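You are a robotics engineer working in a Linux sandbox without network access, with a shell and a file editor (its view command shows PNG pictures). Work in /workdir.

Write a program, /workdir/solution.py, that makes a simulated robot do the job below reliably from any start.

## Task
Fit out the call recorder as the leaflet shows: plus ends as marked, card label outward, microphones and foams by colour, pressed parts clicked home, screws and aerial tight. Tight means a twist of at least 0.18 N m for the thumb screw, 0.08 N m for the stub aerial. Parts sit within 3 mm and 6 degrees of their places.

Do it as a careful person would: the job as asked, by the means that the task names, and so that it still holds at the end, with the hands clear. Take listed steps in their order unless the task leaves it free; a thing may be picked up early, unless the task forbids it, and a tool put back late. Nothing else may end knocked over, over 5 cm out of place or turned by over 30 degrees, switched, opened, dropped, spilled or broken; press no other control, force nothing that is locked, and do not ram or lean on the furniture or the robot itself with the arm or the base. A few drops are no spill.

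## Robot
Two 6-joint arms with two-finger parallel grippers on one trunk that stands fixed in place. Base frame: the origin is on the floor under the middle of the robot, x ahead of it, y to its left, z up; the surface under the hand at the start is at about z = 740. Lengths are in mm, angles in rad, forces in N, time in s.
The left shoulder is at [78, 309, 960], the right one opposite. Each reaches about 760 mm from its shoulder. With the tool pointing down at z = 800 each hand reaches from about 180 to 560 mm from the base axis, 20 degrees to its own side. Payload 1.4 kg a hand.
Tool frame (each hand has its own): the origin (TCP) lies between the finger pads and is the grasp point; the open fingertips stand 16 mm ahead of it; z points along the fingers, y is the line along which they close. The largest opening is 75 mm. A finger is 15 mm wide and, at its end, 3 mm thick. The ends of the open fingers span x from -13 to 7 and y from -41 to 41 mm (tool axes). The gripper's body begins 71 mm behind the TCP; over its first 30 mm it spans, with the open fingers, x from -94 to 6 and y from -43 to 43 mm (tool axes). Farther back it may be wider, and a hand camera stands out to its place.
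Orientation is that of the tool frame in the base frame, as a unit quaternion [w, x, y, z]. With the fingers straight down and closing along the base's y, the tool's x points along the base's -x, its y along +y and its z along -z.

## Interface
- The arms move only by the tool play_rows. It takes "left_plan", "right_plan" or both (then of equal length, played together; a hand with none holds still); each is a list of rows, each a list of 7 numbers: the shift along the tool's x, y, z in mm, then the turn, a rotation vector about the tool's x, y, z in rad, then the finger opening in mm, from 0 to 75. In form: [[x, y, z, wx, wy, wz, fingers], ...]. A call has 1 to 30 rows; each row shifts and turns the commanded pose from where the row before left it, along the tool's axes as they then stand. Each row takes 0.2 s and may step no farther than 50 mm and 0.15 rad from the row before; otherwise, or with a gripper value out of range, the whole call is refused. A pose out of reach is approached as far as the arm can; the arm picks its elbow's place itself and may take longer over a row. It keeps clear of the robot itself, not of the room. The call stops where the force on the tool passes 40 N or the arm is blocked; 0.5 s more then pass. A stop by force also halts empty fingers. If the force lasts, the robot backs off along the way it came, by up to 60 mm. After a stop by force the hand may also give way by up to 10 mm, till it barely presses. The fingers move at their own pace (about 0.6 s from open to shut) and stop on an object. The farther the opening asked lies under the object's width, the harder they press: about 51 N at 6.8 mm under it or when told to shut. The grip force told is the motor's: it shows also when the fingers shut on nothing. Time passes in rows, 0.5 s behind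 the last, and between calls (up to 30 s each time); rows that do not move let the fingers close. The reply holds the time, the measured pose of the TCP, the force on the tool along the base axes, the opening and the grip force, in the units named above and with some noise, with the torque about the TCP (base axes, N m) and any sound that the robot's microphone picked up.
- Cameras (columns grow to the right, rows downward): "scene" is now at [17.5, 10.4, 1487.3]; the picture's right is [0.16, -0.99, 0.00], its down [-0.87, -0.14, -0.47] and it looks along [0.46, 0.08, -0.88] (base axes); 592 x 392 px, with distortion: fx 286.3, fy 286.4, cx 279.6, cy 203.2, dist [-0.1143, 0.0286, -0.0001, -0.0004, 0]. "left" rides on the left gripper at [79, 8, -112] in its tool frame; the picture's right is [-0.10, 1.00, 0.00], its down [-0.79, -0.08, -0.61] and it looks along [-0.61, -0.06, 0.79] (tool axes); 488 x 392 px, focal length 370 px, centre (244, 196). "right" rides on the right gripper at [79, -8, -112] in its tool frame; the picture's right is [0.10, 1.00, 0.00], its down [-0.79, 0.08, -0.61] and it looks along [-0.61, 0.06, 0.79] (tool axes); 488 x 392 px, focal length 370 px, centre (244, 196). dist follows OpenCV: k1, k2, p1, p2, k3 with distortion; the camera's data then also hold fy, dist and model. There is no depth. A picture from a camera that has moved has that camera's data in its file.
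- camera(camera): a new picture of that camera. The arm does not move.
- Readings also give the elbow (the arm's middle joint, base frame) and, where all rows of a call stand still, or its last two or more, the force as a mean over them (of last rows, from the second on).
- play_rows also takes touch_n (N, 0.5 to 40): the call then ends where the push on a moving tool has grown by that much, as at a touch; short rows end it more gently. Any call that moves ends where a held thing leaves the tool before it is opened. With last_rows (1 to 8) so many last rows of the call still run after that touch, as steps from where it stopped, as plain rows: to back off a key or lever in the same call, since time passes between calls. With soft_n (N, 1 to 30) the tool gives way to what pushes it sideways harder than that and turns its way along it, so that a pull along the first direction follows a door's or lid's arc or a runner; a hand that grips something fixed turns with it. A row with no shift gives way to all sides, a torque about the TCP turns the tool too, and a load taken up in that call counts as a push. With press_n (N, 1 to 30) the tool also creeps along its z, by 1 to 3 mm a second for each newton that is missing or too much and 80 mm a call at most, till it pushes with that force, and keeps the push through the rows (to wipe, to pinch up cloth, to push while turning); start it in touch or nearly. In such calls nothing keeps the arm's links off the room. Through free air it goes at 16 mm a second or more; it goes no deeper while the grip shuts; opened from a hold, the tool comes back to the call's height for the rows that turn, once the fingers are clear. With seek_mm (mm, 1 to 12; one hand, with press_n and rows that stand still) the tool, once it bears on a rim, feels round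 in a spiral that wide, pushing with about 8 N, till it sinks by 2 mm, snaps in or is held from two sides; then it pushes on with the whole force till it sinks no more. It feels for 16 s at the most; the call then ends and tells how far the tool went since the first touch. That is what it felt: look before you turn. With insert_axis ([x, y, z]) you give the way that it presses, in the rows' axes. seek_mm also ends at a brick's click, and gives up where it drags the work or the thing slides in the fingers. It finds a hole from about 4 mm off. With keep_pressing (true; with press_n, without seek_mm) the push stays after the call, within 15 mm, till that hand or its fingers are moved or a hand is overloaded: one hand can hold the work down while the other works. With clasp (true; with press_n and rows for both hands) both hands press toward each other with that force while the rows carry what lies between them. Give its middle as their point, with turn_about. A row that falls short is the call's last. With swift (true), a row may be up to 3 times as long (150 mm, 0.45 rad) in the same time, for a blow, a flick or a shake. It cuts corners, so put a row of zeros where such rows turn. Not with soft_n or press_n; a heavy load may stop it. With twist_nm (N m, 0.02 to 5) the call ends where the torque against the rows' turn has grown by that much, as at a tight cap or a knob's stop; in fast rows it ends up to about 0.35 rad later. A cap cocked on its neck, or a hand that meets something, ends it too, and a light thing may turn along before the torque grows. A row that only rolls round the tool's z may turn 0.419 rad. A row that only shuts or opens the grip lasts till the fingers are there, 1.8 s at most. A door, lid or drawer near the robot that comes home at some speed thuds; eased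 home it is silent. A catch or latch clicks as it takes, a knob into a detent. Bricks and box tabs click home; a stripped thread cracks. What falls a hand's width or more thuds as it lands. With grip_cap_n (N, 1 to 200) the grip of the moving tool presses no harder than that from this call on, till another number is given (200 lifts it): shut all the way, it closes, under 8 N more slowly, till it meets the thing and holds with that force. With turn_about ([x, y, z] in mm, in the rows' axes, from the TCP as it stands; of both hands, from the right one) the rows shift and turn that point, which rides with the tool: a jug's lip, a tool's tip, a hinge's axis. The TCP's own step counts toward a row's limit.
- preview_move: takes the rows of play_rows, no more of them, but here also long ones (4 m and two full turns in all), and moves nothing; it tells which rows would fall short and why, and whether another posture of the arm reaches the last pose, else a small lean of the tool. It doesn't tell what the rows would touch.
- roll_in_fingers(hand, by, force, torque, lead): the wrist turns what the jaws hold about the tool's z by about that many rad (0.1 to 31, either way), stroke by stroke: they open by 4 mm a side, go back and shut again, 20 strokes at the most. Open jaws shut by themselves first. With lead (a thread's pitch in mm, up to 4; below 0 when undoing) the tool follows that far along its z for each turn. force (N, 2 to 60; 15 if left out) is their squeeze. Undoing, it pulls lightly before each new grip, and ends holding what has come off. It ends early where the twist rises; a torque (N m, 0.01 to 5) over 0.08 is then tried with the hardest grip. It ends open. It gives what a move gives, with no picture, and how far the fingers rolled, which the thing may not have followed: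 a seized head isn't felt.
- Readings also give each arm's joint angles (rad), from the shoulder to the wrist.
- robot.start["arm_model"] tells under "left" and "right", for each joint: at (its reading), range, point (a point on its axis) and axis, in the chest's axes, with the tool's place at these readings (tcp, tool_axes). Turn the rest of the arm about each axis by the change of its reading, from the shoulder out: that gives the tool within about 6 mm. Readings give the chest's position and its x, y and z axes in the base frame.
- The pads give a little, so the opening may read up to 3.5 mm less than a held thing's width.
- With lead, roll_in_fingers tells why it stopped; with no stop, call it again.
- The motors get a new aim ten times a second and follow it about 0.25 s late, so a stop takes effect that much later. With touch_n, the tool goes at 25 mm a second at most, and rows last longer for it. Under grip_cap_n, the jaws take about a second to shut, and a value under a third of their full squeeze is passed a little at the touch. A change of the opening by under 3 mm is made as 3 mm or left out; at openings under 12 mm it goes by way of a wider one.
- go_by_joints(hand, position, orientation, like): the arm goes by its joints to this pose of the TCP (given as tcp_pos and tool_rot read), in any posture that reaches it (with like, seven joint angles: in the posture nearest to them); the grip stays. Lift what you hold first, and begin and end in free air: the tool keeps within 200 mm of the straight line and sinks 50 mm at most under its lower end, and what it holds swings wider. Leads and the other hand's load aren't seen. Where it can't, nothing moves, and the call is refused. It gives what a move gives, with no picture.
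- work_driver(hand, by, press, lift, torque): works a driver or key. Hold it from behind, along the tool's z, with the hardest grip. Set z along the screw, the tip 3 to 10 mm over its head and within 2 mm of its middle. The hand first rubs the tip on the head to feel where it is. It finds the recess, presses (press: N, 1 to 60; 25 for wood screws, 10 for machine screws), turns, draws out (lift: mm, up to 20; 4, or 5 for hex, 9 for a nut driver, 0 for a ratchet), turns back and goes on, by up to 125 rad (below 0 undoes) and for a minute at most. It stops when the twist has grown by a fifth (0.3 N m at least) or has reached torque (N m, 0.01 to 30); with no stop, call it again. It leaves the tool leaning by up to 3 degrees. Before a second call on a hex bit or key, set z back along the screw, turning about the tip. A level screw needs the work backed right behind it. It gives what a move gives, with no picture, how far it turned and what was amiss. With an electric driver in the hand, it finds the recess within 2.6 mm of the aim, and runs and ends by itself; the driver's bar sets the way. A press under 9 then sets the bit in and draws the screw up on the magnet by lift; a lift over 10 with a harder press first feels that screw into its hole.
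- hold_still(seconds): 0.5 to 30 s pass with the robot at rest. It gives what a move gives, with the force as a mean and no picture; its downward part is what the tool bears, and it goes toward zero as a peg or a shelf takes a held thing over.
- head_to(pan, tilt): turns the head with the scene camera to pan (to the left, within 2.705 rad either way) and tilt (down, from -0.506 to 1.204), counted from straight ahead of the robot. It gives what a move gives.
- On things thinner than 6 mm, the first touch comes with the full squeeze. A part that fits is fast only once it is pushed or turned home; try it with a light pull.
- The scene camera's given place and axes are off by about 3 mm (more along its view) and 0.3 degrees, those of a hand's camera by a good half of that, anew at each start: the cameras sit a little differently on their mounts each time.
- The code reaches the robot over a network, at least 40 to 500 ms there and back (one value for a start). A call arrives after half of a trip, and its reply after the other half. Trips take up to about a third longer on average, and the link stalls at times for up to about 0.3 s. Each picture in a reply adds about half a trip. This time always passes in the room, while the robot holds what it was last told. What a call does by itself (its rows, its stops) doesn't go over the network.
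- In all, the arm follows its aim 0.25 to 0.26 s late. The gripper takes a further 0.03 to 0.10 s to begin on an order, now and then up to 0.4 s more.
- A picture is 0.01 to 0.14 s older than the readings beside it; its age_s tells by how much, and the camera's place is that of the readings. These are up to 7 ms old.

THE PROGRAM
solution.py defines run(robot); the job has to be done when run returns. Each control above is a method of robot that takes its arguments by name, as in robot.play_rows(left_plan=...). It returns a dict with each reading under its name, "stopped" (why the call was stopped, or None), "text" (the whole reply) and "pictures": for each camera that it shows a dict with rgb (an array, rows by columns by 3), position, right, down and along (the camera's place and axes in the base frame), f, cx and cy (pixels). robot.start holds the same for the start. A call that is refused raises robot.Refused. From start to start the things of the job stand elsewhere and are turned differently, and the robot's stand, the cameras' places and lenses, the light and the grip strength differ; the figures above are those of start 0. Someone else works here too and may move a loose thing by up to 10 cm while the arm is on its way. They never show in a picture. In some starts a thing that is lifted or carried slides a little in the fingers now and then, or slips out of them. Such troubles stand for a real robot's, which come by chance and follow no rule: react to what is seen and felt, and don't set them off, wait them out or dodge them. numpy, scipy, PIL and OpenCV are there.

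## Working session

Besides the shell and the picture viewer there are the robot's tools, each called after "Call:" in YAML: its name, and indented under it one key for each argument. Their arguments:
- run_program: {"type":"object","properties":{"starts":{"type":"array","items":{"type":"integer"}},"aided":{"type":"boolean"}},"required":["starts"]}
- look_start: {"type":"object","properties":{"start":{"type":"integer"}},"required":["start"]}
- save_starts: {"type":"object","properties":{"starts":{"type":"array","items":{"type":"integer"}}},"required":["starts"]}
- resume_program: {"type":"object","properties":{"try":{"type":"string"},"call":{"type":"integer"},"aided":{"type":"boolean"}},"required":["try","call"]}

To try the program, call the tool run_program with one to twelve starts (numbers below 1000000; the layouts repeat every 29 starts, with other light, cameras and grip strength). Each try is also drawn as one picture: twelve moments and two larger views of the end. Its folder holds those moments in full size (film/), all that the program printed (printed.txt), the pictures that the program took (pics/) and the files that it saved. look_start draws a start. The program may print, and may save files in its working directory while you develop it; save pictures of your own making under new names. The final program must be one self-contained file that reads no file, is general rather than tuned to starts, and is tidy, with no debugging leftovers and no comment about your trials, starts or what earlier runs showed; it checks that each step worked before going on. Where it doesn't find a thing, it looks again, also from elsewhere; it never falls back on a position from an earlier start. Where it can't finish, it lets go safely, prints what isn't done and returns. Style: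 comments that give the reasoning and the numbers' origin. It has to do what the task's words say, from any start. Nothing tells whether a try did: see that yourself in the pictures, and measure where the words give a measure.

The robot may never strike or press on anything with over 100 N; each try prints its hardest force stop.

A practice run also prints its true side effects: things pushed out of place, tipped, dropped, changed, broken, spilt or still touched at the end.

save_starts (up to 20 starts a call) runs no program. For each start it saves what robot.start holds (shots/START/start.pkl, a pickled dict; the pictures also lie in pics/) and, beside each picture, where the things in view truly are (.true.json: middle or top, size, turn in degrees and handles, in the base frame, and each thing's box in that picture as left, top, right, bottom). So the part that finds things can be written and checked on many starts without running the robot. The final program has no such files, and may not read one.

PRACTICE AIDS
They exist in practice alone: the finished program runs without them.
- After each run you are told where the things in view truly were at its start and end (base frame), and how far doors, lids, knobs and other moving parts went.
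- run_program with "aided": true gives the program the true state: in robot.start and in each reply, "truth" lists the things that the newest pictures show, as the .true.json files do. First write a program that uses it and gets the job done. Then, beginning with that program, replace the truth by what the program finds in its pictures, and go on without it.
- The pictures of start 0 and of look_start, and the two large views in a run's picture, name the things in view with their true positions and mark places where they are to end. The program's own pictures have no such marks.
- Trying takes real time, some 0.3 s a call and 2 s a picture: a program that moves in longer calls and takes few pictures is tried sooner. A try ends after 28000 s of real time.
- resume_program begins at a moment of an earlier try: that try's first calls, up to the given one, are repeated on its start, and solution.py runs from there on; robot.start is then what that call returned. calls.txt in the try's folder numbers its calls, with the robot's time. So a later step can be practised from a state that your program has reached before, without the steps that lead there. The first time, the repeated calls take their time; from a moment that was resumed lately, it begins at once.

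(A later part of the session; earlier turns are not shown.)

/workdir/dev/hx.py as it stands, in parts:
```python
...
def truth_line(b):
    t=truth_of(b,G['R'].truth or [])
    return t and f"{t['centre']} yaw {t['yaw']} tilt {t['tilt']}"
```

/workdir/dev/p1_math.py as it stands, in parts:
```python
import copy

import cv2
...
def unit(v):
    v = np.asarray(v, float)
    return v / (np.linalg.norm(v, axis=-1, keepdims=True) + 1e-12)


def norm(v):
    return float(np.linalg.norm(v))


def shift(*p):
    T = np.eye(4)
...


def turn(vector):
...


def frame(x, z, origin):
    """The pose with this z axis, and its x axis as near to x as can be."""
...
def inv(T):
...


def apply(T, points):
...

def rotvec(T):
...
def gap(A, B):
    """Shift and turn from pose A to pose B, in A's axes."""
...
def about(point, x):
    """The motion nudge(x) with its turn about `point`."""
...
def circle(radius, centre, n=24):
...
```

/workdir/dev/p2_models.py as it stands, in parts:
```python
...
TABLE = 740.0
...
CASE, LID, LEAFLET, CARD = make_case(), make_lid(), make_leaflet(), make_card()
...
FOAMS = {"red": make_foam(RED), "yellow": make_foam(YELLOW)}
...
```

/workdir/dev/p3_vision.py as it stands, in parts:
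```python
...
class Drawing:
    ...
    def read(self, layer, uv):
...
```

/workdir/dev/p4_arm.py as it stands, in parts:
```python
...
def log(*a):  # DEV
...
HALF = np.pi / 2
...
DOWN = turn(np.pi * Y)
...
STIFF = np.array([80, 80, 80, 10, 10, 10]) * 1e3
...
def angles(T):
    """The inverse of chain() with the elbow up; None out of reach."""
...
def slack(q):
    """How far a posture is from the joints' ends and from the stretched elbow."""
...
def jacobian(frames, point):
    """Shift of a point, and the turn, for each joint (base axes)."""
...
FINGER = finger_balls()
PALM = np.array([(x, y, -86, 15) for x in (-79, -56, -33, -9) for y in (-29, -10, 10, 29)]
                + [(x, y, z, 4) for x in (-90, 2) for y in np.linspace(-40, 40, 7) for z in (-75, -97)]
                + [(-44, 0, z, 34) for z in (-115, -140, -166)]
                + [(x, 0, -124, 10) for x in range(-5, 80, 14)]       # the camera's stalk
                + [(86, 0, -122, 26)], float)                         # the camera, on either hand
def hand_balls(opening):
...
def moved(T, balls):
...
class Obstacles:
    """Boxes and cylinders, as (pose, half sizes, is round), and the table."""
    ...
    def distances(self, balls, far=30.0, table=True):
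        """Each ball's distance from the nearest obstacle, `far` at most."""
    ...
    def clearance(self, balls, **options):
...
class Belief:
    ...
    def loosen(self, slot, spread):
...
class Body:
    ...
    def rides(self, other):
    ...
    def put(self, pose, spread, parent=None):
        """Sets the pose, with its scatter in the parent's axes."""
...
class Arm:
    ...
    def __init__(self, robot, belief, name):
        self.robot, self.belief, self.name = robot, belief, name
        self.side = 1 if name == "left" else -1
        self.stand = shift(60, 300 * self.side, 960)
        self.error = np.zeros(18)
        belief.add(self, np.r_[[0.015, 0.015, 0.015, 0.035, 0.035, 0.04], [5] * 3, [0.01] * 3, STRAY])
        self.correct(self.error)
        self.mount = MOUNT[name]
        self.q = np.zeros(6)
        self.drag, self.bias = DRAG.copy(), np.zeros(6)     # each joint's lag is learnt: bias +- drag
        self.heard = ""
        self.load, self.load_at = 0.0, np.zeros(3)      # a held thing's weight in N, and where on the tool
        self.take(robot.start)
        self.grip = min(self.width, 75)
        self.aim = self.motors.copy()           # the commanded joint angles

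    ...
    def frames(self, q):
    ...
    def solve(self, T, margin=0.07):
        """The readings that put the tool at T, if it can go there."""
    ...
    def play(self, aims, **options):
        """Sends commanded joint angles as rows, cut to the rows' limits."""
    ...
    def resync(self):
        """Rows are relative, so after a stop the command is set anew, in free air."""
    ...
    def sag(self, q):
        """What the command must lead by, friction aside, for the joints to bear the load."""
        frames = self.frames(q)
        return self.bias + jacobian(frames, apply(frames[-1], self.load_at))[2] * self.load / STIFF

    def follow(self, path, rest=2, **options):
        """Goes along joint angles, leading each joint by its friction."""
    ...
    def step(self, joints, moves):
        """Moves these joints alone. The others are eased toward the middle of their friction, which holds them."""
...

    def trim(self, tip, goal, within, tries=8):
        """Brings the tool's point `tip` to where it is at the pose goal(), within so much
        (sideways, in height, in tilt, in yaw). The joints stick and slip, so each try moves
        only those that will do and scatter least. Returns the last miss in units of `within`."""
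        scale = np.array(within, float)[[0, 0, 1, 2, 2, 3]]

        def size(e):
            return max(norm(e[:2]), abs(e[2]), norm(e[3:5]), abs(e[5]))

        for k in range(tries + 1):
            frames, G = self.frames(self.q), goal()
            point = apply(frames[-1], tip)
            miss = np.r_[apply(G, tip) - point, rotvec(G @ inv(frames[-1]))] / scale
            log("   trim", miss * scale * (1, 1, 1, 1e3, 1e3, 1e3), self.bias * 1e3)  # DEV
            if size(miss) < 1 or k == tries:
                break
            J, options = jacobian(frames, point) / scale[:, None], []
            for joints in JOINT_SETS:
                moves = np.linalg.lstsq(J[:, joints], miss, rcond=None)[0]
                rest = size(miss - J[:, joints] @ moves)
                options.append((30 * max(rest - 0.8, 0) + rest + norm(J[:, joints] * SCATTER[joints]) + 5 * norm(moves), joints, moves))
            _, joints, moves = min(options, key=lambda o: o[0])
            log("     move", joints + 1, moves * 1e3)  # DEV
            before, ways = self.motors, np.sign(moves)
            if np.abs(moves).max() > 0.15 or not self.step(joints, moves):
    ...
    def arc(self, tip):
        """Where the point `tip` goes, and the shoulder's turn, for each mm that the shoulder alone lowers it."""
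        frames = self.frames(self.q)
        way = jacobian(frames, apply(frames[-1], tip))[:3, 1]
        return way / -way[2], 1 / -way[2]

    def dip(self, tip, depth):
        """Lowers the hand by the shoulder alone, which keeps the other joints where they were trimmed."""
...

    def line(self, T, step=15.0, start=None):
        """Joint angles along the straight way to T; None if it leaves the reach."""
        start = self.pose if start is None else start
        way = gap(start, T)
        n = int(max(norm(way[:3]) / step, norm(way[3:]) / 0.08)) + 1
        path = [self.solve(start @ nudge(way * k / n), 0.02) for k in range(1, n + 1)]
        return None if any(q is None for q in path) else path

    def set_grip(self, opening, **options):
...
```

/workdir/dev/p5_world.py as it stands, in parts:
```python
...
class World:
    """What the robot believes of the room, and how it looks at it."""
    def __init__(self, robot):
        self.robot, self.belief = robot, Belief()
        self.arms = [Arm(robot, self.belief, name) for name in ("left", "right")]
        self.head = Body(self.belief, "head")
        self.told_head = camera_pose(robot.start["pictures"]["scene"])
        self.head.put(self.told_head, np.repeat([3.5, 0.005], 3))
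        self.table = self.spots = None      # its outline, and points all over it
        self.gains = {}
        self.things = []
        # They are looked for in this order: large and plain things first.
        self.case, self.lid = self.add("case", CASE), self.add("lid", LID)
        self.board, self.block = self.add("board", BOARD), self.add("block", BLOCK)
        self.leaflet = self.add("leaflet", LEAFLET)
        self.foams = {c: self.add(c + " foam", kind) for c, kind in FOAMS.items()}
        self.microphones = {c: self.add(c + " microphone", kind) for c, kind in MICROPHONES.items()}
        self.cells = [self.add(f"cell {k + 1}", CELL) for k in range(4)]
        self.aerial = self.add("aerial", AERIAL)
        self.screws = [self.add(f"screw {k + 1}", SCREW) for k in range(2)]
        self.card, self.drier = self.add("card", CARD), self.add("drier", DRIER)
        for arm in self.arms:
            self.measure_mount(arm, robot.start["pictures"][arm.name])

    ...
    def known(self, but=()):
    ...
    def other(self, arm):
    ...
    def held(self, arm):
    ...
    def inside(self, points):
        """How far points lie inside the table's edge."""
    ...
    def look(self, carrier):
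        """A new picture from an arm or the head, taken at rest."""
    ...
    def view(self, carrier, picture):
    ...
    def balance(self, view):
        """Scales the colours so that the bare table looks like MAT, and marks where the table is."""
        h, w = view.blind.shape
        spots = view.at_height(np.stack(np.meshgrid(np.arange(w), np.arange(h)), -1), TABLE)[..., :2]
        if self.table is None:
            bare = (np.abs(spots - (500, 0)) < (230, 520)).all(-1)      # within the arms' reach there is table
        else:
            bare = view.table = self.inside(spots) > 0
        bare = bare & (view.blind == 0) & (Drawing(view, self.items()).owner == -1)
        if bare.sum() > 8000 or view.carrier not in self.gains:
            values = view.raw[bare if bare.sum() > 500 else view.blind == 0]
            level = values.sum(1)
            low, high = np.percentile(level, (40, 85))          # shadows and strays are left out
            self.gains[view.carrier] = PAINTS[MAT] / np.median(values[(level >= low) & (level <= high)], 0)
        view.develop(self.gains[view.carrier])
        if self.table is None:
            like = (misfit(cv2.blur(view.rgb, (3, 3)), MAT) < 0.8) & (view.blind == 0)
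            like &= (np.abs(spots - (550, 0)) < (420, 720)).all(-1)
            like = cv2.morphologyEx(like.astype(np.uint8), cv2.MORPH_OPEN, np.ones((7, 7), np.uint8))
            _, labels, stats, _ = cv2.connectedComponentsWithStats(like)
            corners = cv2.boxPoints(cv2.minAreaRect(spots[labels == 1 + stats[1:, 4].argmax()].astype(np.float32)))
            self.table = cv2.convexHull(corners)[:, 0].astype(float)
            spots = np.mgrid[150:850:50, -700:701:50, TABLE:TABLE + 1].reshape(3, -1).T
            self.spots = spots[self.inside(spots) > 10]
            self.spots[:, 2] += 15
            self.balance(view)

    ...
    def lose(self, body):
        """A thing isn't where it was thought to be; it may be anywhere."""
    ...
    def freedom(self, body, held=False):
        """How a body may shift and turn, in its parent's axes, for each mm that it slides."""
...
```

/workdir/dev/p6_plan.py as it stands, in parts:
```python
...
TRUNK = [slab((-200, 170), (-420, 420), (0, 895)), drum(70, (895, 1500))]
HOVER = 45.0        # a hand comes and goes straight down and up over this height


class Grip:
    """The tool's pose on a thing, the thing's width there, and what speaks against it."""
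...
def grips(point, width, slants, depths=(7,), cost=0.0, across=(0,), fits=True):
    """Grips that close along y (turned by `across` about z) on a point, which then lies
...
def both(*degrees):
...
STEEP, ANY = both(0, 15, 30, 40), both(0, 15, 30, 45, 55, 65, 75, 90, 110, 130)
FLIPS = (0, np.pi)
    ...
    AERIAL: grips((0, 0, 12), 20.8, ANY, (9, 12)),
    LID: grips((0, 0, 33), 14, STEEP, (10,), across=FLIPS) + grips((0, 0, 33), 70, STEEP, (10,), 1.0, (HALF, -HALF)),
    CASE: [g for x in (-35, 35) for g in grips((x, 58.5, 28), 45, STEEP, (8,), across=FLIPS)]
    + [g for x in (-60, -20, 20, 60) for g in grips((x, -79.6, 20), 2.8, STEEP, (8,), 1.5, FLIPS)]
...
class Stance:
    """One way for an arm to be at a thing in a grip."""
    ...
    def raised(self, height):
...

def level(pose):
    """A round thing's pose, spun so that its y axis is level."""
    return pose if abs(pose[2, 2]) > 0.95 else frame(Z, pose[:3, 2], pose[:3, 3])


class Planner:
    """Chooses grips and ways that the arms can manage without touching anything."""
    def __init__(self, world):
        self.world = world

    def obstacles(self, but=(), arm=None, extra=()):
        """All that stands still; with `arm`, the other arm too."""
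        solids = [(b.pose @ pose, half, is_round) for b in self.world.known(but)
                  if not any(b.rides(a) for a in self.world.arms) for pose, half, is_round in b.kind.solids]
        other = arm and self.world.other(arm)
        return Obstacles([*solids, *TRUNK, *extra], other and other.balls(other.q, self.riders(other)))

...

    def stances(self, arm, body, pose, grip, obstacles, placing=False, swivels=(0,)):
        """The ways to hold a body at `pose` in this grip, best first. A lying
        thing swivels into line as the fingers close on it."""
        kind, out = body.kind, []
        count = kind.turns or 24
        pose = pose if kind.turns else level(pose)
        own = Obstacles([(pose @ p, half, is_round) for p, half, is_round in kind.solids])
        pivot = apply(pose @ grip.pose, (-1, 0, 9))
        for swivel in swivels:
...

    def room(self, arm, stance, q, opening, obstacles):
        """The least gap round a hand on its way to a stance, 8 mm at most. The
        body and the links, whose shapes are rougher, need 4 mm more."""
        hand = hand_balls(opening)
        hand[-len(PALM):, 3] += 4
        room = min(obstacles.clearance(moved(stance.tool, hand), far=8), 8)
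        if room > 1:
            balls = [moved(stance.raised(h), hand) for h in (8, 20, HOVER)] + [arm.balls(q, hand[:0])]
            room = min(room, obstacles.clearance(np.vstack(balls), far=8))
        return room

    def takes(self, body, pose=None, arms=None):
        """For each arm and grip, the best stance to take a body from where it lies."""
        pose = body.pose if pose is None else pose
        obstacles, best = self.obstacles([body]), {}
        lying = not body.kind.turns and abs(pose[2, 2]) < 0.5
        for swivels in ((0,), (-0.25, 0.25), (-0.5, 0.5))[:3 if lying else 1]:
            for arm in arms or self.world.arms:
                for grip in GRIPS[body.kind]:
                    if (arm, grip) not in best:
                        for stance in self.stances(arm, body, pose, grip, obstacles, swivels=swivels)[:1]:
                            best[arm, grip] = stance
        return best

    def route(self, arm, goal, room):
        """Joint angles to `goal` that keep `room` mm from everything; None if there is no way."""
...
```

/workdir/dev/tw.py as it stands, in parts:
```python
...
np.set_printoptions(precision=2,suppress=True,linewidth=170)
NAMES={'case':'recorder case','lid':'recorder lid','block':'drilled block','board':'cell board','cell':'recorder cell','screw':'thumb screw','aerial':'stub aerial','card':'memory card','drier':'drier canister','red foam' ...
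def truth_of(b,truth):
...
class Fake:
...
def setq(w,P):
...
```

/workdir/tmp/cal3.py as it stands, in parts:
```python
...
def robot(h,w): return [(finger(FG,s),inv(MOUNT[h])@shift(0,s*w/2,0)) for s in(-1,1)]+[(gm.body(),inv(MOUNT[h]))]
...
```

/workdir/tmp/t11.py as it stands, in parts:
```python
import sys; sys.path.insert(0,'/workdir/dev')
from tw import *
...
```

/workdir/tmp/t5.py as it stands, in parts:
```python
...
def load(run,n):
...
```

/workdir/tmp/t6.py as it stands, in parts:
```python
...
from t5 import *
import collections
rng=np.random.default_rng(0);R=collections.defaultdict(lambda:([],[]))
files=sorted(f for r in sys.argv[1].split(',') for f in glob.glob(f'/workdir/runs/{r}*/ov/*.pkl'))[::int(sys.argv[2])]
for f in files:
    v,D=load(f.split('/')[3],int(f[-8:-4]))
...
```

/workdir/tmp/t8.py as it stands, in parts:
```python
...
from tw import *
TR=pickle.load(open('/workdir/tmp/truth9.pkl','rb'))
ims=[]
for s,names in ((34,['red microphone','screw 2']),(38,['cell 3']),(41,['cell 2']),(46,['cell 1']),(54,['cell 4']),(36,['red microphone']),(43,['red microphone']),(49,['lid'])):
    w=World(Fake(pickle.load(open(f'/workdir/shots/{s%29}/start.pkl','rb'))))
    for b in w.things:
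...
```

```bash
cd /workdir/dev; python - <<'E'
def edit(name):
    global s,fn
    fn=name;s=open(name).read()
def rep(a,b):
    global s
    assert s.count(a)==1,(s.count(a),a)
    s=s.replace(a,b)
def save(): open(fn,'w').write(s)
edit('p4_arm.py')
rep('''        self.load, self.load_at = 0.0, np.zeros(3)      # a held thing's weight in N, and where on the tool
''','''        self.load, self.load_at = np.zeros(3), np.zeros(3)      # the force it is to exert, and where on the tool
''')
rep('jacobian(frames, apply(frames[-1], self.load_at))[2] * self.load / STIFF','self.load @ jacobian(frames, apply(frames[-1], self.load_at))[:3] / STIFF')
rep('''    def trim(self, tip, goal, within, tries=8):
        """Brings the tool's point `tip` to where it is at the pose goal(), within so much
        (sideways, in height, in tilt, in yaw). The joints stick and slip, so each try moves
        only those that will do and scatter least. Returns the last miss in units of `within`."""
        scale = np.array(within, float)[[0, 0, 1, 2, 2, 3]]
''','''    def trim(self, tip, goal, within, tries=8, drift=(0, 0)):
        """Brings the tool's point `tip` to where it is at the pose `goal`, within so much sideways
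        (of a line that drifts by `drift` for each mm down), in height, in tilt and in yaw. The joints
        stick and slip, so each try moves only those that will do and that scatter least.
        Returns the last miss, in units of `within`."""
        scale = np.eye(6)
        scale[:2, 2] = drift
        scale /= np.array(within)[[0, 0, 1, 2, 2, 3], None]
''')
rep('frames, G = self.frames(self.q), goal()','frames = self.frames(self.q)')
rep('miss = np.r_[apply(G, tip) - point, rotvec(G @ inv(frames[-1]))] / scale','miss = scale @ np.r_[apply(goal, tip) - point, rotvec(goal @ inv(frames[-1]))]')
rep('miss * scale * (1, 1, 1, 1e3, 1e3, 1e3)','miss / np.diag(scale) * (1, 1, 1, 1e3, 1e3, 1e3)')
rep('J, options = jacobian(frames, point) / scale[:, None], []','J, options = scale @ jacobian(frames, point), []')
rep('''    def line(self, T, step=15.0, start=None):
        """Joint angles along the straight way to T; None if it leaves the reach."""
        start = self.pose if start is None else start
''','''    def line(self, T, step=15.0):
        """Joint angles along the straight way to T; None if it leaves the reach."""
        start = self.pose
''')
save()

edit('p6_plan.py')
rep('''HOVER = 45.0        # a hand comes and goes straight down and up over this height
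''','''HOVER = 45.0        # a hand comes and goes straight down and up over this height
FINGERTIP = np.array([1.0, 0, 16])
''')
rep('''    LID: grips((0, 0, 33), 14, STEEP, (10,), across=FLIPS) + grips((0, 0, 33), 70, STEEP, (10,), 1.0, (HALF, -HALF)),
''','''    LID: grips((0, 0, 33), 14, both(0, 15), (10,), across=FLIPS)
    + [g for x in (-26, 0, 26) for g in grips((x, 0, 34), 14, both(30, 40, 47, 53), (10,), abs(x) / 30, FLIPS, False)]
    + grips((0, 0, 33), 70, STEEP, (10,), 1.5, (HALF, -HALF), False),
''')
rep('''        self.world = world

    def obstacles''','''        self.world = world
        self.tried = collections.Counter()      # by (body, arm, grip); a new try prefers another way

    def obstacles''')
rep('''        solids = [(b.pose @ pose, half, is_round) for b in self.world.known(but)
                  if not any(b.rides(a) for a in self.world.arms) for pose, half, is_round in b.kind.solids]
''','''        solids = [solid for b in self.world.known(but) if not any(b.rides(a) for a in self.world.arms)
                  for solid in solids_of(b.kind, b.pose)]
''')
rep('''def level(pose):''','''def solids_of(kind, pose):
    return [(pose @ local, half, is_round) for local, half, is_round in kind.solids]


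def level(pose):''')
a=s.index('    def stances(');b=s.index('    def room(')
s=s[:a]+'''    def stances(self, arm, body, pose, grip, obstacles, placing=False, swivels=(0,), strict=True):
        """The ways to hold a body at `pose` in this grip, best first. A lying thing swivels
        into line as the fingers close on it. Plans are made with `strict` margins, so
        that they can still be carried out when things turn out to lie a little differently."""
        kind, out = body.kind, []
        margin, least, skew = (0.09, 1.2, 0.5) if strict else (0.04, -1.0, 0.65)
        count = kind.turns or 24
        pose = pose if kind.turns else level(pose)
        own = Obstacles(solids_of(kind, pose))
        pivot = apply(pose @ grip.pose, (-1, 0, 9))
        for swivel in swivels:
            there = about(pivot, np.r_[0, 0, 0, 0, 0, swivel]) @ pose
            if swivel and obstacles.clearance(moved(there, kind.balls) + (0, 0, 6, 0), table=False) < least - 0.7:
                continue
            for k in range(count):
                tool = there @ turn(2 * np.pi * k / count * Z) @ grip.pose
                if tool[2, 2] > -0.35 or abs(tool[2, 1]) > skew:
                    continue
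                stance = Stance(arm, grip, tool, swivel, grip.cost + 3 * abs(swivel) + 3 * abs(tool[2, 1]))
                low, high = arm.solve(tool, margin), arm.solve(stance.raised(HOVER), margin)
                if low is None or high is None or (strict and own.clearance(moved(tool, PALM), table=False) < 4):
                    continue
                costs = []
                for spare in 30 * abs(swivel) + np.array([20, 13, 7]):
                    opening = min(grip.width + spare, 75)
                    room = self.room(arm, stance, low, opening, obstacles)
                    if room > least:
                        costs.append((4 / max(room, 1) + max(1 - room, 0) + 8 / (opening - grip.width), opening))
                    if room > 5:
                        break
                if costs:
                    cost, stance.opening = min(costs)
                    stance.cost += cost + 0.12 / min(slack(low), slack(high), 0.5) + (2.5 if placing else 1) * (1 + tool[2, 2])
                    out.append(stance)
        return sorted(out, key=lambda s: s.cost)

'''+s[b:]
rep('        if room > 1:\n','        if room > -1:\n')
rep('''                            best[arm, grip] = stance
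        return best
''','''                            stance.cost += self.tried[body, arm, grip]
                            best[arm, grip] = stance
        return best

    def ways_out(self, body, obstacles):
        """Clear shifts on the table that bring a body nearer or give it more room, best first."""
        balls = moved(body.pose, body.kind.balls)

        def room(way):
            return obstacles.clearance(balls + np.r_[way, 0], far=20, table=False)

        def plight(way):
            far = min(norm((body.centre + way - arm.foot[:3, 3])[:2]) for arm in self.world.arms)
            return max(far - 610, 0) - (0.2 if body.kind.big else 2) * room(way) + 0.05 * norm(way)

        least, ways = min(room(np.zeros(3)) - 0.5, 6), []
        for heading in circle(1, 0):
            for way in heading * np.arange(8, 90, 8)[:, None]:
                if room(way) < least or self.world.inside(body.centre + way) < 60:
                    break
                ways.append(way)
        ways.sort(key=plight)
        return [w for k, w in enumerate(ways) if all(unit(w) @ unit(v) < 0.99 for v in ways[:k])][:5]

    def rake(self, body):
        """A stance of the shut fingertips behind a body or, where they can't get
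        there, on top of it; and the way to draw them. None if there is none."""
        obstacles, own, hand = self.obstacles([body]), Obstacles(solids_of(body.kind, body.pose)), hand_balls(0)
        heights = np.arange(apply(body.pose, body.kind.mesh.points)[:, 2].max() + 8, TABLE + 3, -2.0)
        behind, options = np.arange(-body.kind.size, min(body.kind.size, 40) + 40, 5.0), []
        for rank, way in enumerate(self.ways_out(body, obstacles)):
            tips = (body.centre * (1, 1, 0) - behind[:, None] * unit(way))[:, None] + heights[:, None] * Z
            for arm, tilt, spin in itertools.product(self.world.arms, (0, 0.4, 0.7, 0.9, 1.05, 1.2), both(0, HALF, 1.9)):
                radial = turn(np.arctan2(*(body.centre - arm.foot[:3, 3])[1::-1]) * Z)
                R = radial @ turn(-tilt * Y) @ turn(spin * Z) @ DOWN @ shift(-FINGERTIP)
                if arm.solve(shift(tips[0, -1]) @ R) is None:
                    continue
                # How far down the hand gets at each point, and how deep it then hooks behind something.
                balls = np.pad(tips, ((0, 0), (0, 0), (0, 1)))[:, :, None] + moved(R, hand)
                free = (own.distances(balls.reshape(-1, 4), far=2).reshape(balls.shape[:3]) > 0).all(-1)
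                lowest = np.maximum(np.cumprod(free, 1).sum(1) - 1, 0)
                on = own.distances((balls[np.arange(len(behind)), lowest] - (0, 0, 3, 0)).reshape(-1, 4), far=2, table=False)
                rest, on = heights[lowest], (on.reshape(len(behind), -1)[:, :len(FINGER) * 2] < 0).any(1)
                for k in range(3, len(behind)):
                    hook = rest[max(k - 8, 0):k].max() - rest[k]
                    if hook > 3 or (on[k - 3:k + 1].all() and rest[k - 3:k].min() >= rest[k]):
                        cost = 0.6 * rank - np.clip(hook, 0, 12) / 4 + 1.5 * tilt + 0.015 * behind[k] * (1 if hook > 3 else 0.3)
                        options.append((cost, arm, shift(tips[k, lowest[k]]) @ R, way + unit(way) * 12))
        for cost, arm, tool, way in sorted(options, key=lambda o: o[0]):
            stance = Stance(arm, None, tool, 0, cost)
            stance.up = Z
            poses = [shift(way * t + Z * h) @ tool for t in (0, 0.3, 0.6, 1) for h in (0, 20, HOVER)]
            if all(q is not None and obstacles.clearance(arm.balls(q, hand), far=4, table=False) > 2
                   for q in (arm.solve(T, 0.08) for T in poses)) and moved(tool, PALM)[:, 2:].dot((1, -1)).min() > TABLE + 6:
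                return stance, way
        return None
''')
save()
edit('p1_math.py')
rep('import copy\n','import collections\nimport copy\nimport itertools\n')
save()
E
grep -n "copy" p3_vision.py | head -3
cat > p7_hands.py <<'E'
from p6_plan import *

# ---------------------------------------------------------------- handling
GRASP = np.array([0, 0, 12.0])      # the point between the pads that is aimed


class Trouble(Exception):
    """A step did not come off; the robot looks again and tries anew."""


class Hands:
    """Looking for things, taking them and putting them down."""

    def __init__(self, robot):
        self.robot = robot
        self.world = World(robot)
        self.planner = Planner(self.world)
        self.glances = []       # (point, direction) of the looks taken so far
        self.grips = {}         # the grip in which each arm last took something
        for arm in self.world.arms:
            arm.resync()

    # ------------------------------------------------------------ moving
    def park(self, arm):
        """Out to the side, where the head's camera sees past the arm; a full hand stays over the table."""
        place = (330, 480 * arm.side, 900) if self.world.held(arm) else (130, 560 * arm.side, 1010)
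        q = angles(inv(arm.stand) @ shift(place) @ turn(arm.side * np.arctan2(abs(place[1]) - 300, place[0] - 60) * Z) @ DOWN)
        if np.abs(arm.q - q)[:3].max() > 0.1:
            self.travel(arm, q, rest=0)

    def go(self, arm, path, rest=2):
        if path is None:
            raise Trouble("there is no way for the arm")
        if not arm.follow(path, rest):
            raise Trouble(arm.reply["stopped"])

    def travel(self, arm, goal, rest=2):
        """Goes through free air. One arm works at a time."""
        if goal is None:
            raise Trouble("it is out of reach")
        self.go(arm, self.planner.route(arm, goal, 25.0) or self.planner.route(arm, goal, 10.0), rest)
        if rest > 1 and np.abs(arm.q - goal).max() > 0.05:
            log("astray", arm.q - goal)
            if not self.world.held(arm):
                arm.resync()
            self.go(arm, [goal], rest)

    def glide(self, arm, T, step=10.0, rest=2):
        self.go(arm, arm.line(T, step), rest)

    def hover(self, stance, body):
        """Brings the open hand over a stance and makes sure that the body is still there."""
        arm = stance.arm
        self.park(self.world.other(arm))
        arm.grip = 75
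        self.travel(arm, arm.solve(stance.raised(HOVER), 0.03))
        self.look(arm, body)
        if not body.sure:
            raise Trouble(f"the {body.name} is not where it was")

    def rise(self, arm, height=HOVER):
        """Draws the hand straight up, as far as the arm can."""
        stance = Stance(arm, None, arm.pose, 0, 0)
        self.go(arm, arm.line(stance.raised(height), 7) or arm.line(stance.raised(height / 2), 7)
                or [arm.q - (0, height / 450, 0, 0, 0, 0)], 0)

    def recover(self):
        """After any trouble: notes what has fallen, and raises the hands clear."""
        for arm in self.world.arms:
            arm.take(self.robot.hold_still(seconds=0.5))
            body = self.world.held(arm)
            if body and not (self.look(arm, body)[0] if body.kind in FOAMS.values() else self.gripping(arm, self.grips[arm])):
                self.world.lose(body)
                body = None
            arm.load = Z * (body.kind.weight if body else 0)
            if not body and arm.grip < arm.width:
                arm.set_grip(min(arm.width + 10, 75), grip_cap_n=200)
            if arm.pose[2, 3] < TABLE + 130:
                self.rise(arm)

    # ----------------------------------------------------------- looking
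E
python - <<'E'
s=open('/workdir/tmp/old6/p7_hands.py').read()
a=s.index('    def survey(self):');b=s.index('    # ------------------------------------------------------------ taking')
open('/workdir/dev/p7_hands.py','a').write(s[a:b]+'''    # ------------------------------------------------------------ taking
    def follow_up(self, body, stance):
        """The stance like this one, now that the body's pose is known better."""
        swivels = (0, -0.25, 0.25, -0.5, 0.5) if stance.swivel else (0,)
        stances = self.planner.stances(stance.arm, body, body.pose, stance.grip, self.planner.obstacles([body]),
                                       swivels=swivels, strict=False)
        if not stances:
            raise Trouble("there is no room for the hand")
        return min(stances, key=lambda s: s.cost + 4 * norm(gap(s.tool, stance.tool)[3:]))

    def approach(self, body, stance):
        """Brings the open fingers round a body, looking twice on the way."""
        arm = stance.arm
        self.planner.tried[body, arm, stance.grip] += 1
        self.hover(stance, body)
        stance = self.follow_up(body, stance)
        arm.grip = stance.opening
        if norm(gap(arm.pose, stance.raised(HOVER)) * (1, 1, 1, 60, 60, 60)) > 12:
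            self.travel(arm, arm.solve(stance.raised(HOVER), 0.03), rest=1)
        self.glide(arm, stance.raised(25))
        self.look(arm, body)
        body.sure = True
        stance = self.follow_up(body, stance)
        self.glide(arm, stance.raised(14), 5)
        arm.trim(GRASP, stance.raised(14), (1.8, 3, 0.04, 0.04), 4)
        self.glide(arm, stance.raised(1), 4)
        miss = arm.trim(GRASP, stance.tool, (1.5, 1.5, 0.04, 0.04), 6)
        log("at grip", gap(stance.tool, arm.pose))
        if miss > 2.5:
            raise Trouble(f"the fingers did not get round the {body.name}")
        return stance

    def gripping(self, arm, grip):
        """The pads give by up to 3.5 mm."""
        return max(grip.width - 5, 0.4) < arm.width < grip.width + 3 and arm.reply[arm.name + "_grip_force"] > 5

    def take(self, body, stance):
        stance = self.approach(body, stance)
        arm, soft = stance.arm, body.kind in FOAMS.values()
        # A foam is only dented a little, so that its bore stays open.
        arm.set_grip(stance.grip.width - self.dent if soft else 0, grip_cap_n=200)
        log("shut", arm.width, arm.reply[arm.name + "_grip_force"])
        if not soft and not self.gripping(arm, stance.grip):
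            body.sure = False
            raise Trouble(f"the fingers shut to {arm.width:.1f} mm on the {body.name}")
        local = inv(arm.pose) @ body.pose
        if not body.kind.big:
            # The pads have turned and centred it between them.
            due = inv(stance.grip.pose)
            axis = due[:3, 2] if abs(due[1, 2]) > 0.9 else local[:3, 2] * (1, 0, 1)
            pivot = apply(stance.grip.pose, (-1, 0, 9)) * Z
            local = frame(due[:3, 0], axis, apply(local, pivot) * (1, 0, 1)) @ shift(-pivot)
        body.put(arm.pose @ local, self.world.freedom(body, True) * (1.5, 10, 1, 3, 0.6, 1.5), arm)
        self.grips[arm] = stance.grip
        return stance

    dent = 4

    def lift(self, stance):
        arm = stance.arm
        body = self.world.held(arm)
        arm.load, arm.load_at = Z * body.kind.weight, apply(body.local, body.kind.middle)
        self.glide(arm, stance.raised(HOVER), 6, 1)
        log("lifted", gap(stance.raised(HOVER), arm.pose))

    def placing(self, arm, goals):
        """The best stance to put the held body at one of the goals, as it now lies in the hand."""
        body = self.world.held(arm)
        grip, obstacles = Grip(inv(body.local), self.grips[arm].width), self.planner.obstacles([body])
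        stances = [s for goal in goals for s in self.planner.stances(arm, body, goal, grip, obstacles, True, strict=False)]
        return min(stances, key=lambda s: s.cost, default=None)

    def relax(self, arm):
        """Takes the lead for a load or a push off the joints, so that the hand doesn't jump when it opens."""
        arm.load = np.zeros(3)
        arm.step([], np.zeros(0))

    def let_go(self, arm, opening, parent=None):
        """Opens, draws back and looks how the body has come to rest."""
        body = self.world.held(arm)
        self.relax(arm)
        pose = body.pose
        arm.set_grip(opening)
        body.put(pose, np.zeros(6), parent)
        self.world.belief.loosen(body.slot, self.world.freedom(body) * 2 + (0, 0, 1.5, 0.01, 0.01, 0))
        self.draw_back(arm, body)

    def draw_back(self, arm, body):
        self.rise(arm)
        arm.grip = 75
        arm.play([arm.aim] * 3)
        body.sure = self.look(arm, *[b for b in (body.parent, body) if b])[-1]

    def set_down(self, arm, goal):
        """Puts the held body on the table."""
        body, stance = self.world.held(arm), self.placing(arm, [goal])
        if stance is None:
            raise Trouble(f"the {body.name} can't be put there")
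        there = stance.tool @ body.local
        self.travel(arm, arm.solve(stance.raised(HOVER), 0.03))
        self.look(arm, body)
        stance.tool = there @ inv(body.local)
        self.glide(arm, stance.raised(10), 8, 1)
        self.glide(arm, stance.raised(-1), 3)
        log("down", gap(stance.tool, arm.pose), arm.reply[arm.name + "_force"])
        high = apply(body.pose, body.kind.mesh.points)[:, 2].min() - apply(there, body.kind.mesh.points)[:, 2].min()
        if high > 1:
            arm.dip(apply(body.local, body.kind.middle), high + 1)
        self.let_go(arm, stance.opening)

    def drag(self, body):
        """Draws a body that no grip can take over the table, with the shut fingertips."""
        plan = self.planner.rake(body)
        if plan:
            self.hover(plan[0], body)
            plan = self.planner.rake(body)
        if plan is None:
            raise Trouble(f"the {body.name} is out of reach")
        stance, way = plan
        arm, before = stance.arm, body.centre
        log("drag", body.name, arm.name, stance.cost, way, stance.tool[:3, 2], stance.tool[:3, 0], apply(stance.tool, FINGERTIP) - before, truth_line(body))
        self.park(self.world.other(arm))
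        arm.grip = 0
        self.travel(arm, arm.solve(stance.raised(HOVER)))
        self.glide(arm, stance.raised(8), 8)
        arm.trim(FINGERTIP, stance.raised(8), (2, 3, 0.05, 0.05), 4)
        self.glide(arm, stance.tool, 4, 0)
        # The soft wrist needs a lead both for the push and for the pull, which is about half of push and weight.
        push = min(2 + 2 * body.kind.weight, 8)
        path, arm.load_at = arm.line(shift(way) @ stance.tool, 4), FINGERTIP
        for arm.load, part in ((-Z * push / 2, [arm.q]), (-Z * push, [arm.q]), (unit(way) * (push + body.kind.weight) / 2 - Z * push, path)):
            self.go(arm, part, 1)
            log(" dragging", apply(arm.pose, FINGERTIP) - before, arm.reply[arm.name + "_force"])
        self.relax(arm)
        body.put(shift(way * 0.7) @ body.pose, self.world.freedom(body) * norm(way) / 4)
        self.draw_back(arm, body)
        log("dragged", body.sure, body.centre - before, truth_line(body))
        body.sure = False       # it may have rolled on, or stayed behind
''')
E
cat > ../tmp/t12.py <<'E'
import sys; sys.path.insert(0,'/workdir/dev')
from tw import *
from p6_plan import *
TR=pickle.load(open('/workdir/tmp/truth9.pkl','rb'))
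for s,names in ((34,['red microphone','screw 2','lid']),(38,['cell 3']),(41,['cell 2']),(46,['cell 1']),(54,['cell 4']),(36,['lid']),(49,['lid']),(29,['lid'])):
    w=World(Fake(pickle.load(open(f'/workdir/shots/{s%29}/start.pkl','rb'))));p=Planner(w)
    for b in w.things:
        if b.name in TR[s][1]: b.put(TR[s][1][b.name],np.zeros(6))
    for b in w.things:
        if b.name in names:
            t=time.time();r=p.rake(b);t=time.time()-t
            print(s,b.name,len(p.takes(b)),round(t,1),r and (r[0].arm.name,round(r[0].cost,1),r[1],'tilt',round(np.degrees(np.arccos(-r[0].tool[2,2]))),apply(r[0].tool,FINGERTIP)-b.centre))
E
python ../tmp/t12.py
```

```text
299:        self.rest = self.costs[MAT].copy()
317:    def copy(self):
318:        twin = copy.copy(self)Traceback (most recent call last):
  File "/workdir/dev/../tmp/t12.py", line 11, in <module>
    t=time.time();r=p.rake(b);t=time.time()-t
                    ~~~~~~^^^
  File "/workdir/dev/p6_plan.py", line 181, in rake
    for rank, way in enumerate(self.ways_out(body, obstacles)):
                               ~~~~~~~~~~~~~^^^^^^^^^^^^^^^^^
  File "/workdir/dev/p6_plan.py", line 169, in ways_out
    if room(way) < least or self.world.inside(body.centre + way) < 60:
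                            ~~~~~~~~~~~~~~~~~^^^^^^^^^^^^^^^^^^^
  File "/workdir/dev/p5_world.py", line 51, in inside
    inward = unit(np.roll(self.table, -1, 0) - self.table) @ [[0, 1], [-1, 0]]
                  ~~~~~~~^^^^^^^^^^^^^^^^^^^
    axis = normalize_axis_tuple(axis, a.ndim, allow_duplicate=True)
    axis = tuple(normalize_axis_index(ax, ndim, argname) for ax in axis)
    axis = tuple(normalize_axis_index(ax, ndim, argname) for ax in axis)
                 ~~~~~~~~~~~~~~~~~~~~^^^^^^^^^^^^^^^^^^^
numpy.exceptions.AxisError: axis 0 is out of bounds for array of dimension 0
```

```bash
cd /workdir/dev; sed -i 's|;p=Planner(w)$|;p=Planner(w);w.view(w.head,pickle.load(open(f"/workdir/shots/{s%29}/start.pkl","rb"))["pictures"]["scene"]);print(w.table.round().ravel())|' ../tmp/t12.py; python ../tmp/t12.py
```

```text
[ 235. -601.  970. -601.  970.  467.  236.  467.]
34 lid 1 3.5 ('left', np.float64(-1.4), array([-13.46, -50.23,   0.  ]), 'tilt', 52, array([ 3.76, 14.03,  8.5 ]))
34 red microphone 0 1.4 ('right', np.float64(-1.1), array([-79.67, -46.  ,   0.  ]), 'tilt', 52, array([31.9 , 18.42,  1.47]))
34 screw 2 0 1.2 ('right', np.float64(-2.8), array([-19.8, -19.8,   0. ]), 'tilt', 0, array([10.2 , 10.2 , -5.25]))
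[ 197. -558.  970. -560.  971.  577.  199.  578.]
38 cell 3 0 1.0 ('left', np.float64(-0.8), array([-96.59,  25.88,   0.  ]), 'tilt', 52, array([22.03, -5.9 ,  6.7 ]))
[-126.  225.  424. -965. 1021. -690.  471.  501.]
41 cell 2 0 1.2 ('right', np.float64(-1.5), array([-52.,   0.,   0.]), 'tilt', 40, array([27.8,  0. , -1.3]))
[ 194.  451.  199. -723.  974. -719.  968.  454.]
46 cell 1 0 1.1 ('right', np.float64(-0.8), array([-86.6, -50. ,   0. ]), 'tilt', 52, array([19.75, 11.4 ,  6.7 ]))
[ 181. -720.  970. -720.  970.  459.  181.  459.]
54 cell 4 0 1.3 ('right', np.float64(0.9), array([-96.59, -25.88,   0.  ]), 'tilt', 52, array([12.37,  3.31, 14.7 ]))
[ 187.  379.  193. -546.  971. -541.  965.  384.]
36 lid 0 0.0 None
[ 184. -549.  970. -550.  970.  720.  184.  720.]
49 lid 0 4.1 ('left', np.float64(-1.6), array([-42.5 ,  11.39,   0.  ]), 'tilt', 40, array([23.69, -6.35, 10.5 ]))
[ 183.  651.  186. -269.  973. -266.  970.  654.]
29 lid 0 4.0 ('left', np.float64(-1.5), array([-65.68,  17.6 ,   0.  ]), 'tilt', 40, array([28.52, -7.64, 10.5 ]))
```

```bash
cd /workdir/dev; cat ../tmp/t1.py | head -30; python - <<'E'
s=open('p5_world.py').read()
def rep(a,b):
    global s
    assert s.count(a)==1,(s.count(a),a)
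    s=s.replace(a,b)
rep('''        inward = unit(np.roll(self.table, -1, 0) - self.table) @ [[0, 1], [-1, 0]]
        return (points[..., :2] @ inward.T - (self.table * inward).sum(1)).min(-1)
''','''        return np.minimum(points[..., :2] - self.table[0], self.table[1] - points[..., :2]).min(-1)
''')
rep('''            corners = cv2.boxPoints(cv2.minAreaRect(spots[labels == 1 + stats[1:, 4].argmax()].astype(np.float32)))
            self.table = cv2.convexHull(corners)[:, 0].astype(float)
''','''            self.table = np.percentile(spots[labels == 1 + stats[1:, 4].argmax()], (0.1, 99.9), axis=0)
''')
rep('# its outline, and points all over it','# two opposite corners, and points all over it')
open('p5_world.py','w').write(s)
E
cat >> tw.py <<'E'
def clear_shot(s):
    P=pickle.load(open(f'/workdir/runs/009_start{s}/shots.pkl','rb'));return [p for p in P if p['cam']=='scene'][0]
E
python - <<'E'
import sys; sys.path.insert(0,'/workdir/dev')
from tw import *
for s in (29,32,34,36,38,41,43,46,49,52,54,56):
    w=World(Fake(pickle.load(open(f'/workdir/shots/{s%29}/start.pkl','rb'))));P=clear_shot(s);setq(w,P);w.view(w.head,P);print(s,w.table.round().ravel(),end='; ')
E
```

```text
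import sys; sys.path.insert(0,'/workdir/dev')
from tw import *
ims=[];TR=pickle.load(open('/workdir/tmp/truth9.pkl','rb'))
for s in list(map(int,sys.argv[1:])) or TR:
    S=pickle.load(open(f'/workdir/runs/009_start{s}/shots.pkl','rb'))
    t=time.time();w=World(Fake(pickle.load(open(f'/workdir/shots/{s%29}/start.pkl','rb'))));P=S[0];setq(w,P)
    w.told_head=camera_pose(P);w.head.local=w.told_head.copy()
    v=w.view(w.head,P);line=f'{s}'
    w.search(v,[b for b in w.things if b is not w.card])
    for b in w.things:
        if b is w.card: continue
        if not b.known: line+=f' | {b.name} NONE';continue
        if b is w.leaflet: continue
        T=min([w.head.pose@inv(TR[s][2])@T for n,T in TR[s][1].items() if n.rstrip('1234')==b.name.rstrip('1234')],key=lambda T:norm(apply(T,b.kind.middle)-b.centre))
        e=norm(apply(T,b.kind.middle)-b.centre);ang=np.degrees(np.arccos(min(1,T[:3,2]@b.pose[:3,2]))) if not b.kind.turns else np.degrees(abs(wrap(b.kind.turns*(yaw_of(T)-yaw_of(b.pose)))))
        line+='' if e<9 and ang<25 else f' | {b.name} e{e:.0f} a{ang:.0f}'
    print(line,round(time.time()-t,1));im=draw(w,v,1);ims.append(im[40:330,80:560])
sheet(ims,'/workdir/tmp/a.png',4)
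29 [ 187. -647.  969.  649.]; 32 [ 196. -651.  966.  641.]; 34 [ 224. -593.  969.  695.]; 36 [ 190. -545.  968.  719.]; 38 [ 194. -544.  969.  717.]; 41 [ 189. -719.  968.  495.]; 43 [ 196. -718.  968.  537.]; 46 [ 196. -719.  969.  442.]; 49 [ 195. -547.  966.  709.]; 52 [ 188. -647.  966.  603.]; 54 [ 190. -719.  966.  445.]; 56 [ 199. -648.  969.  634.]; 
```

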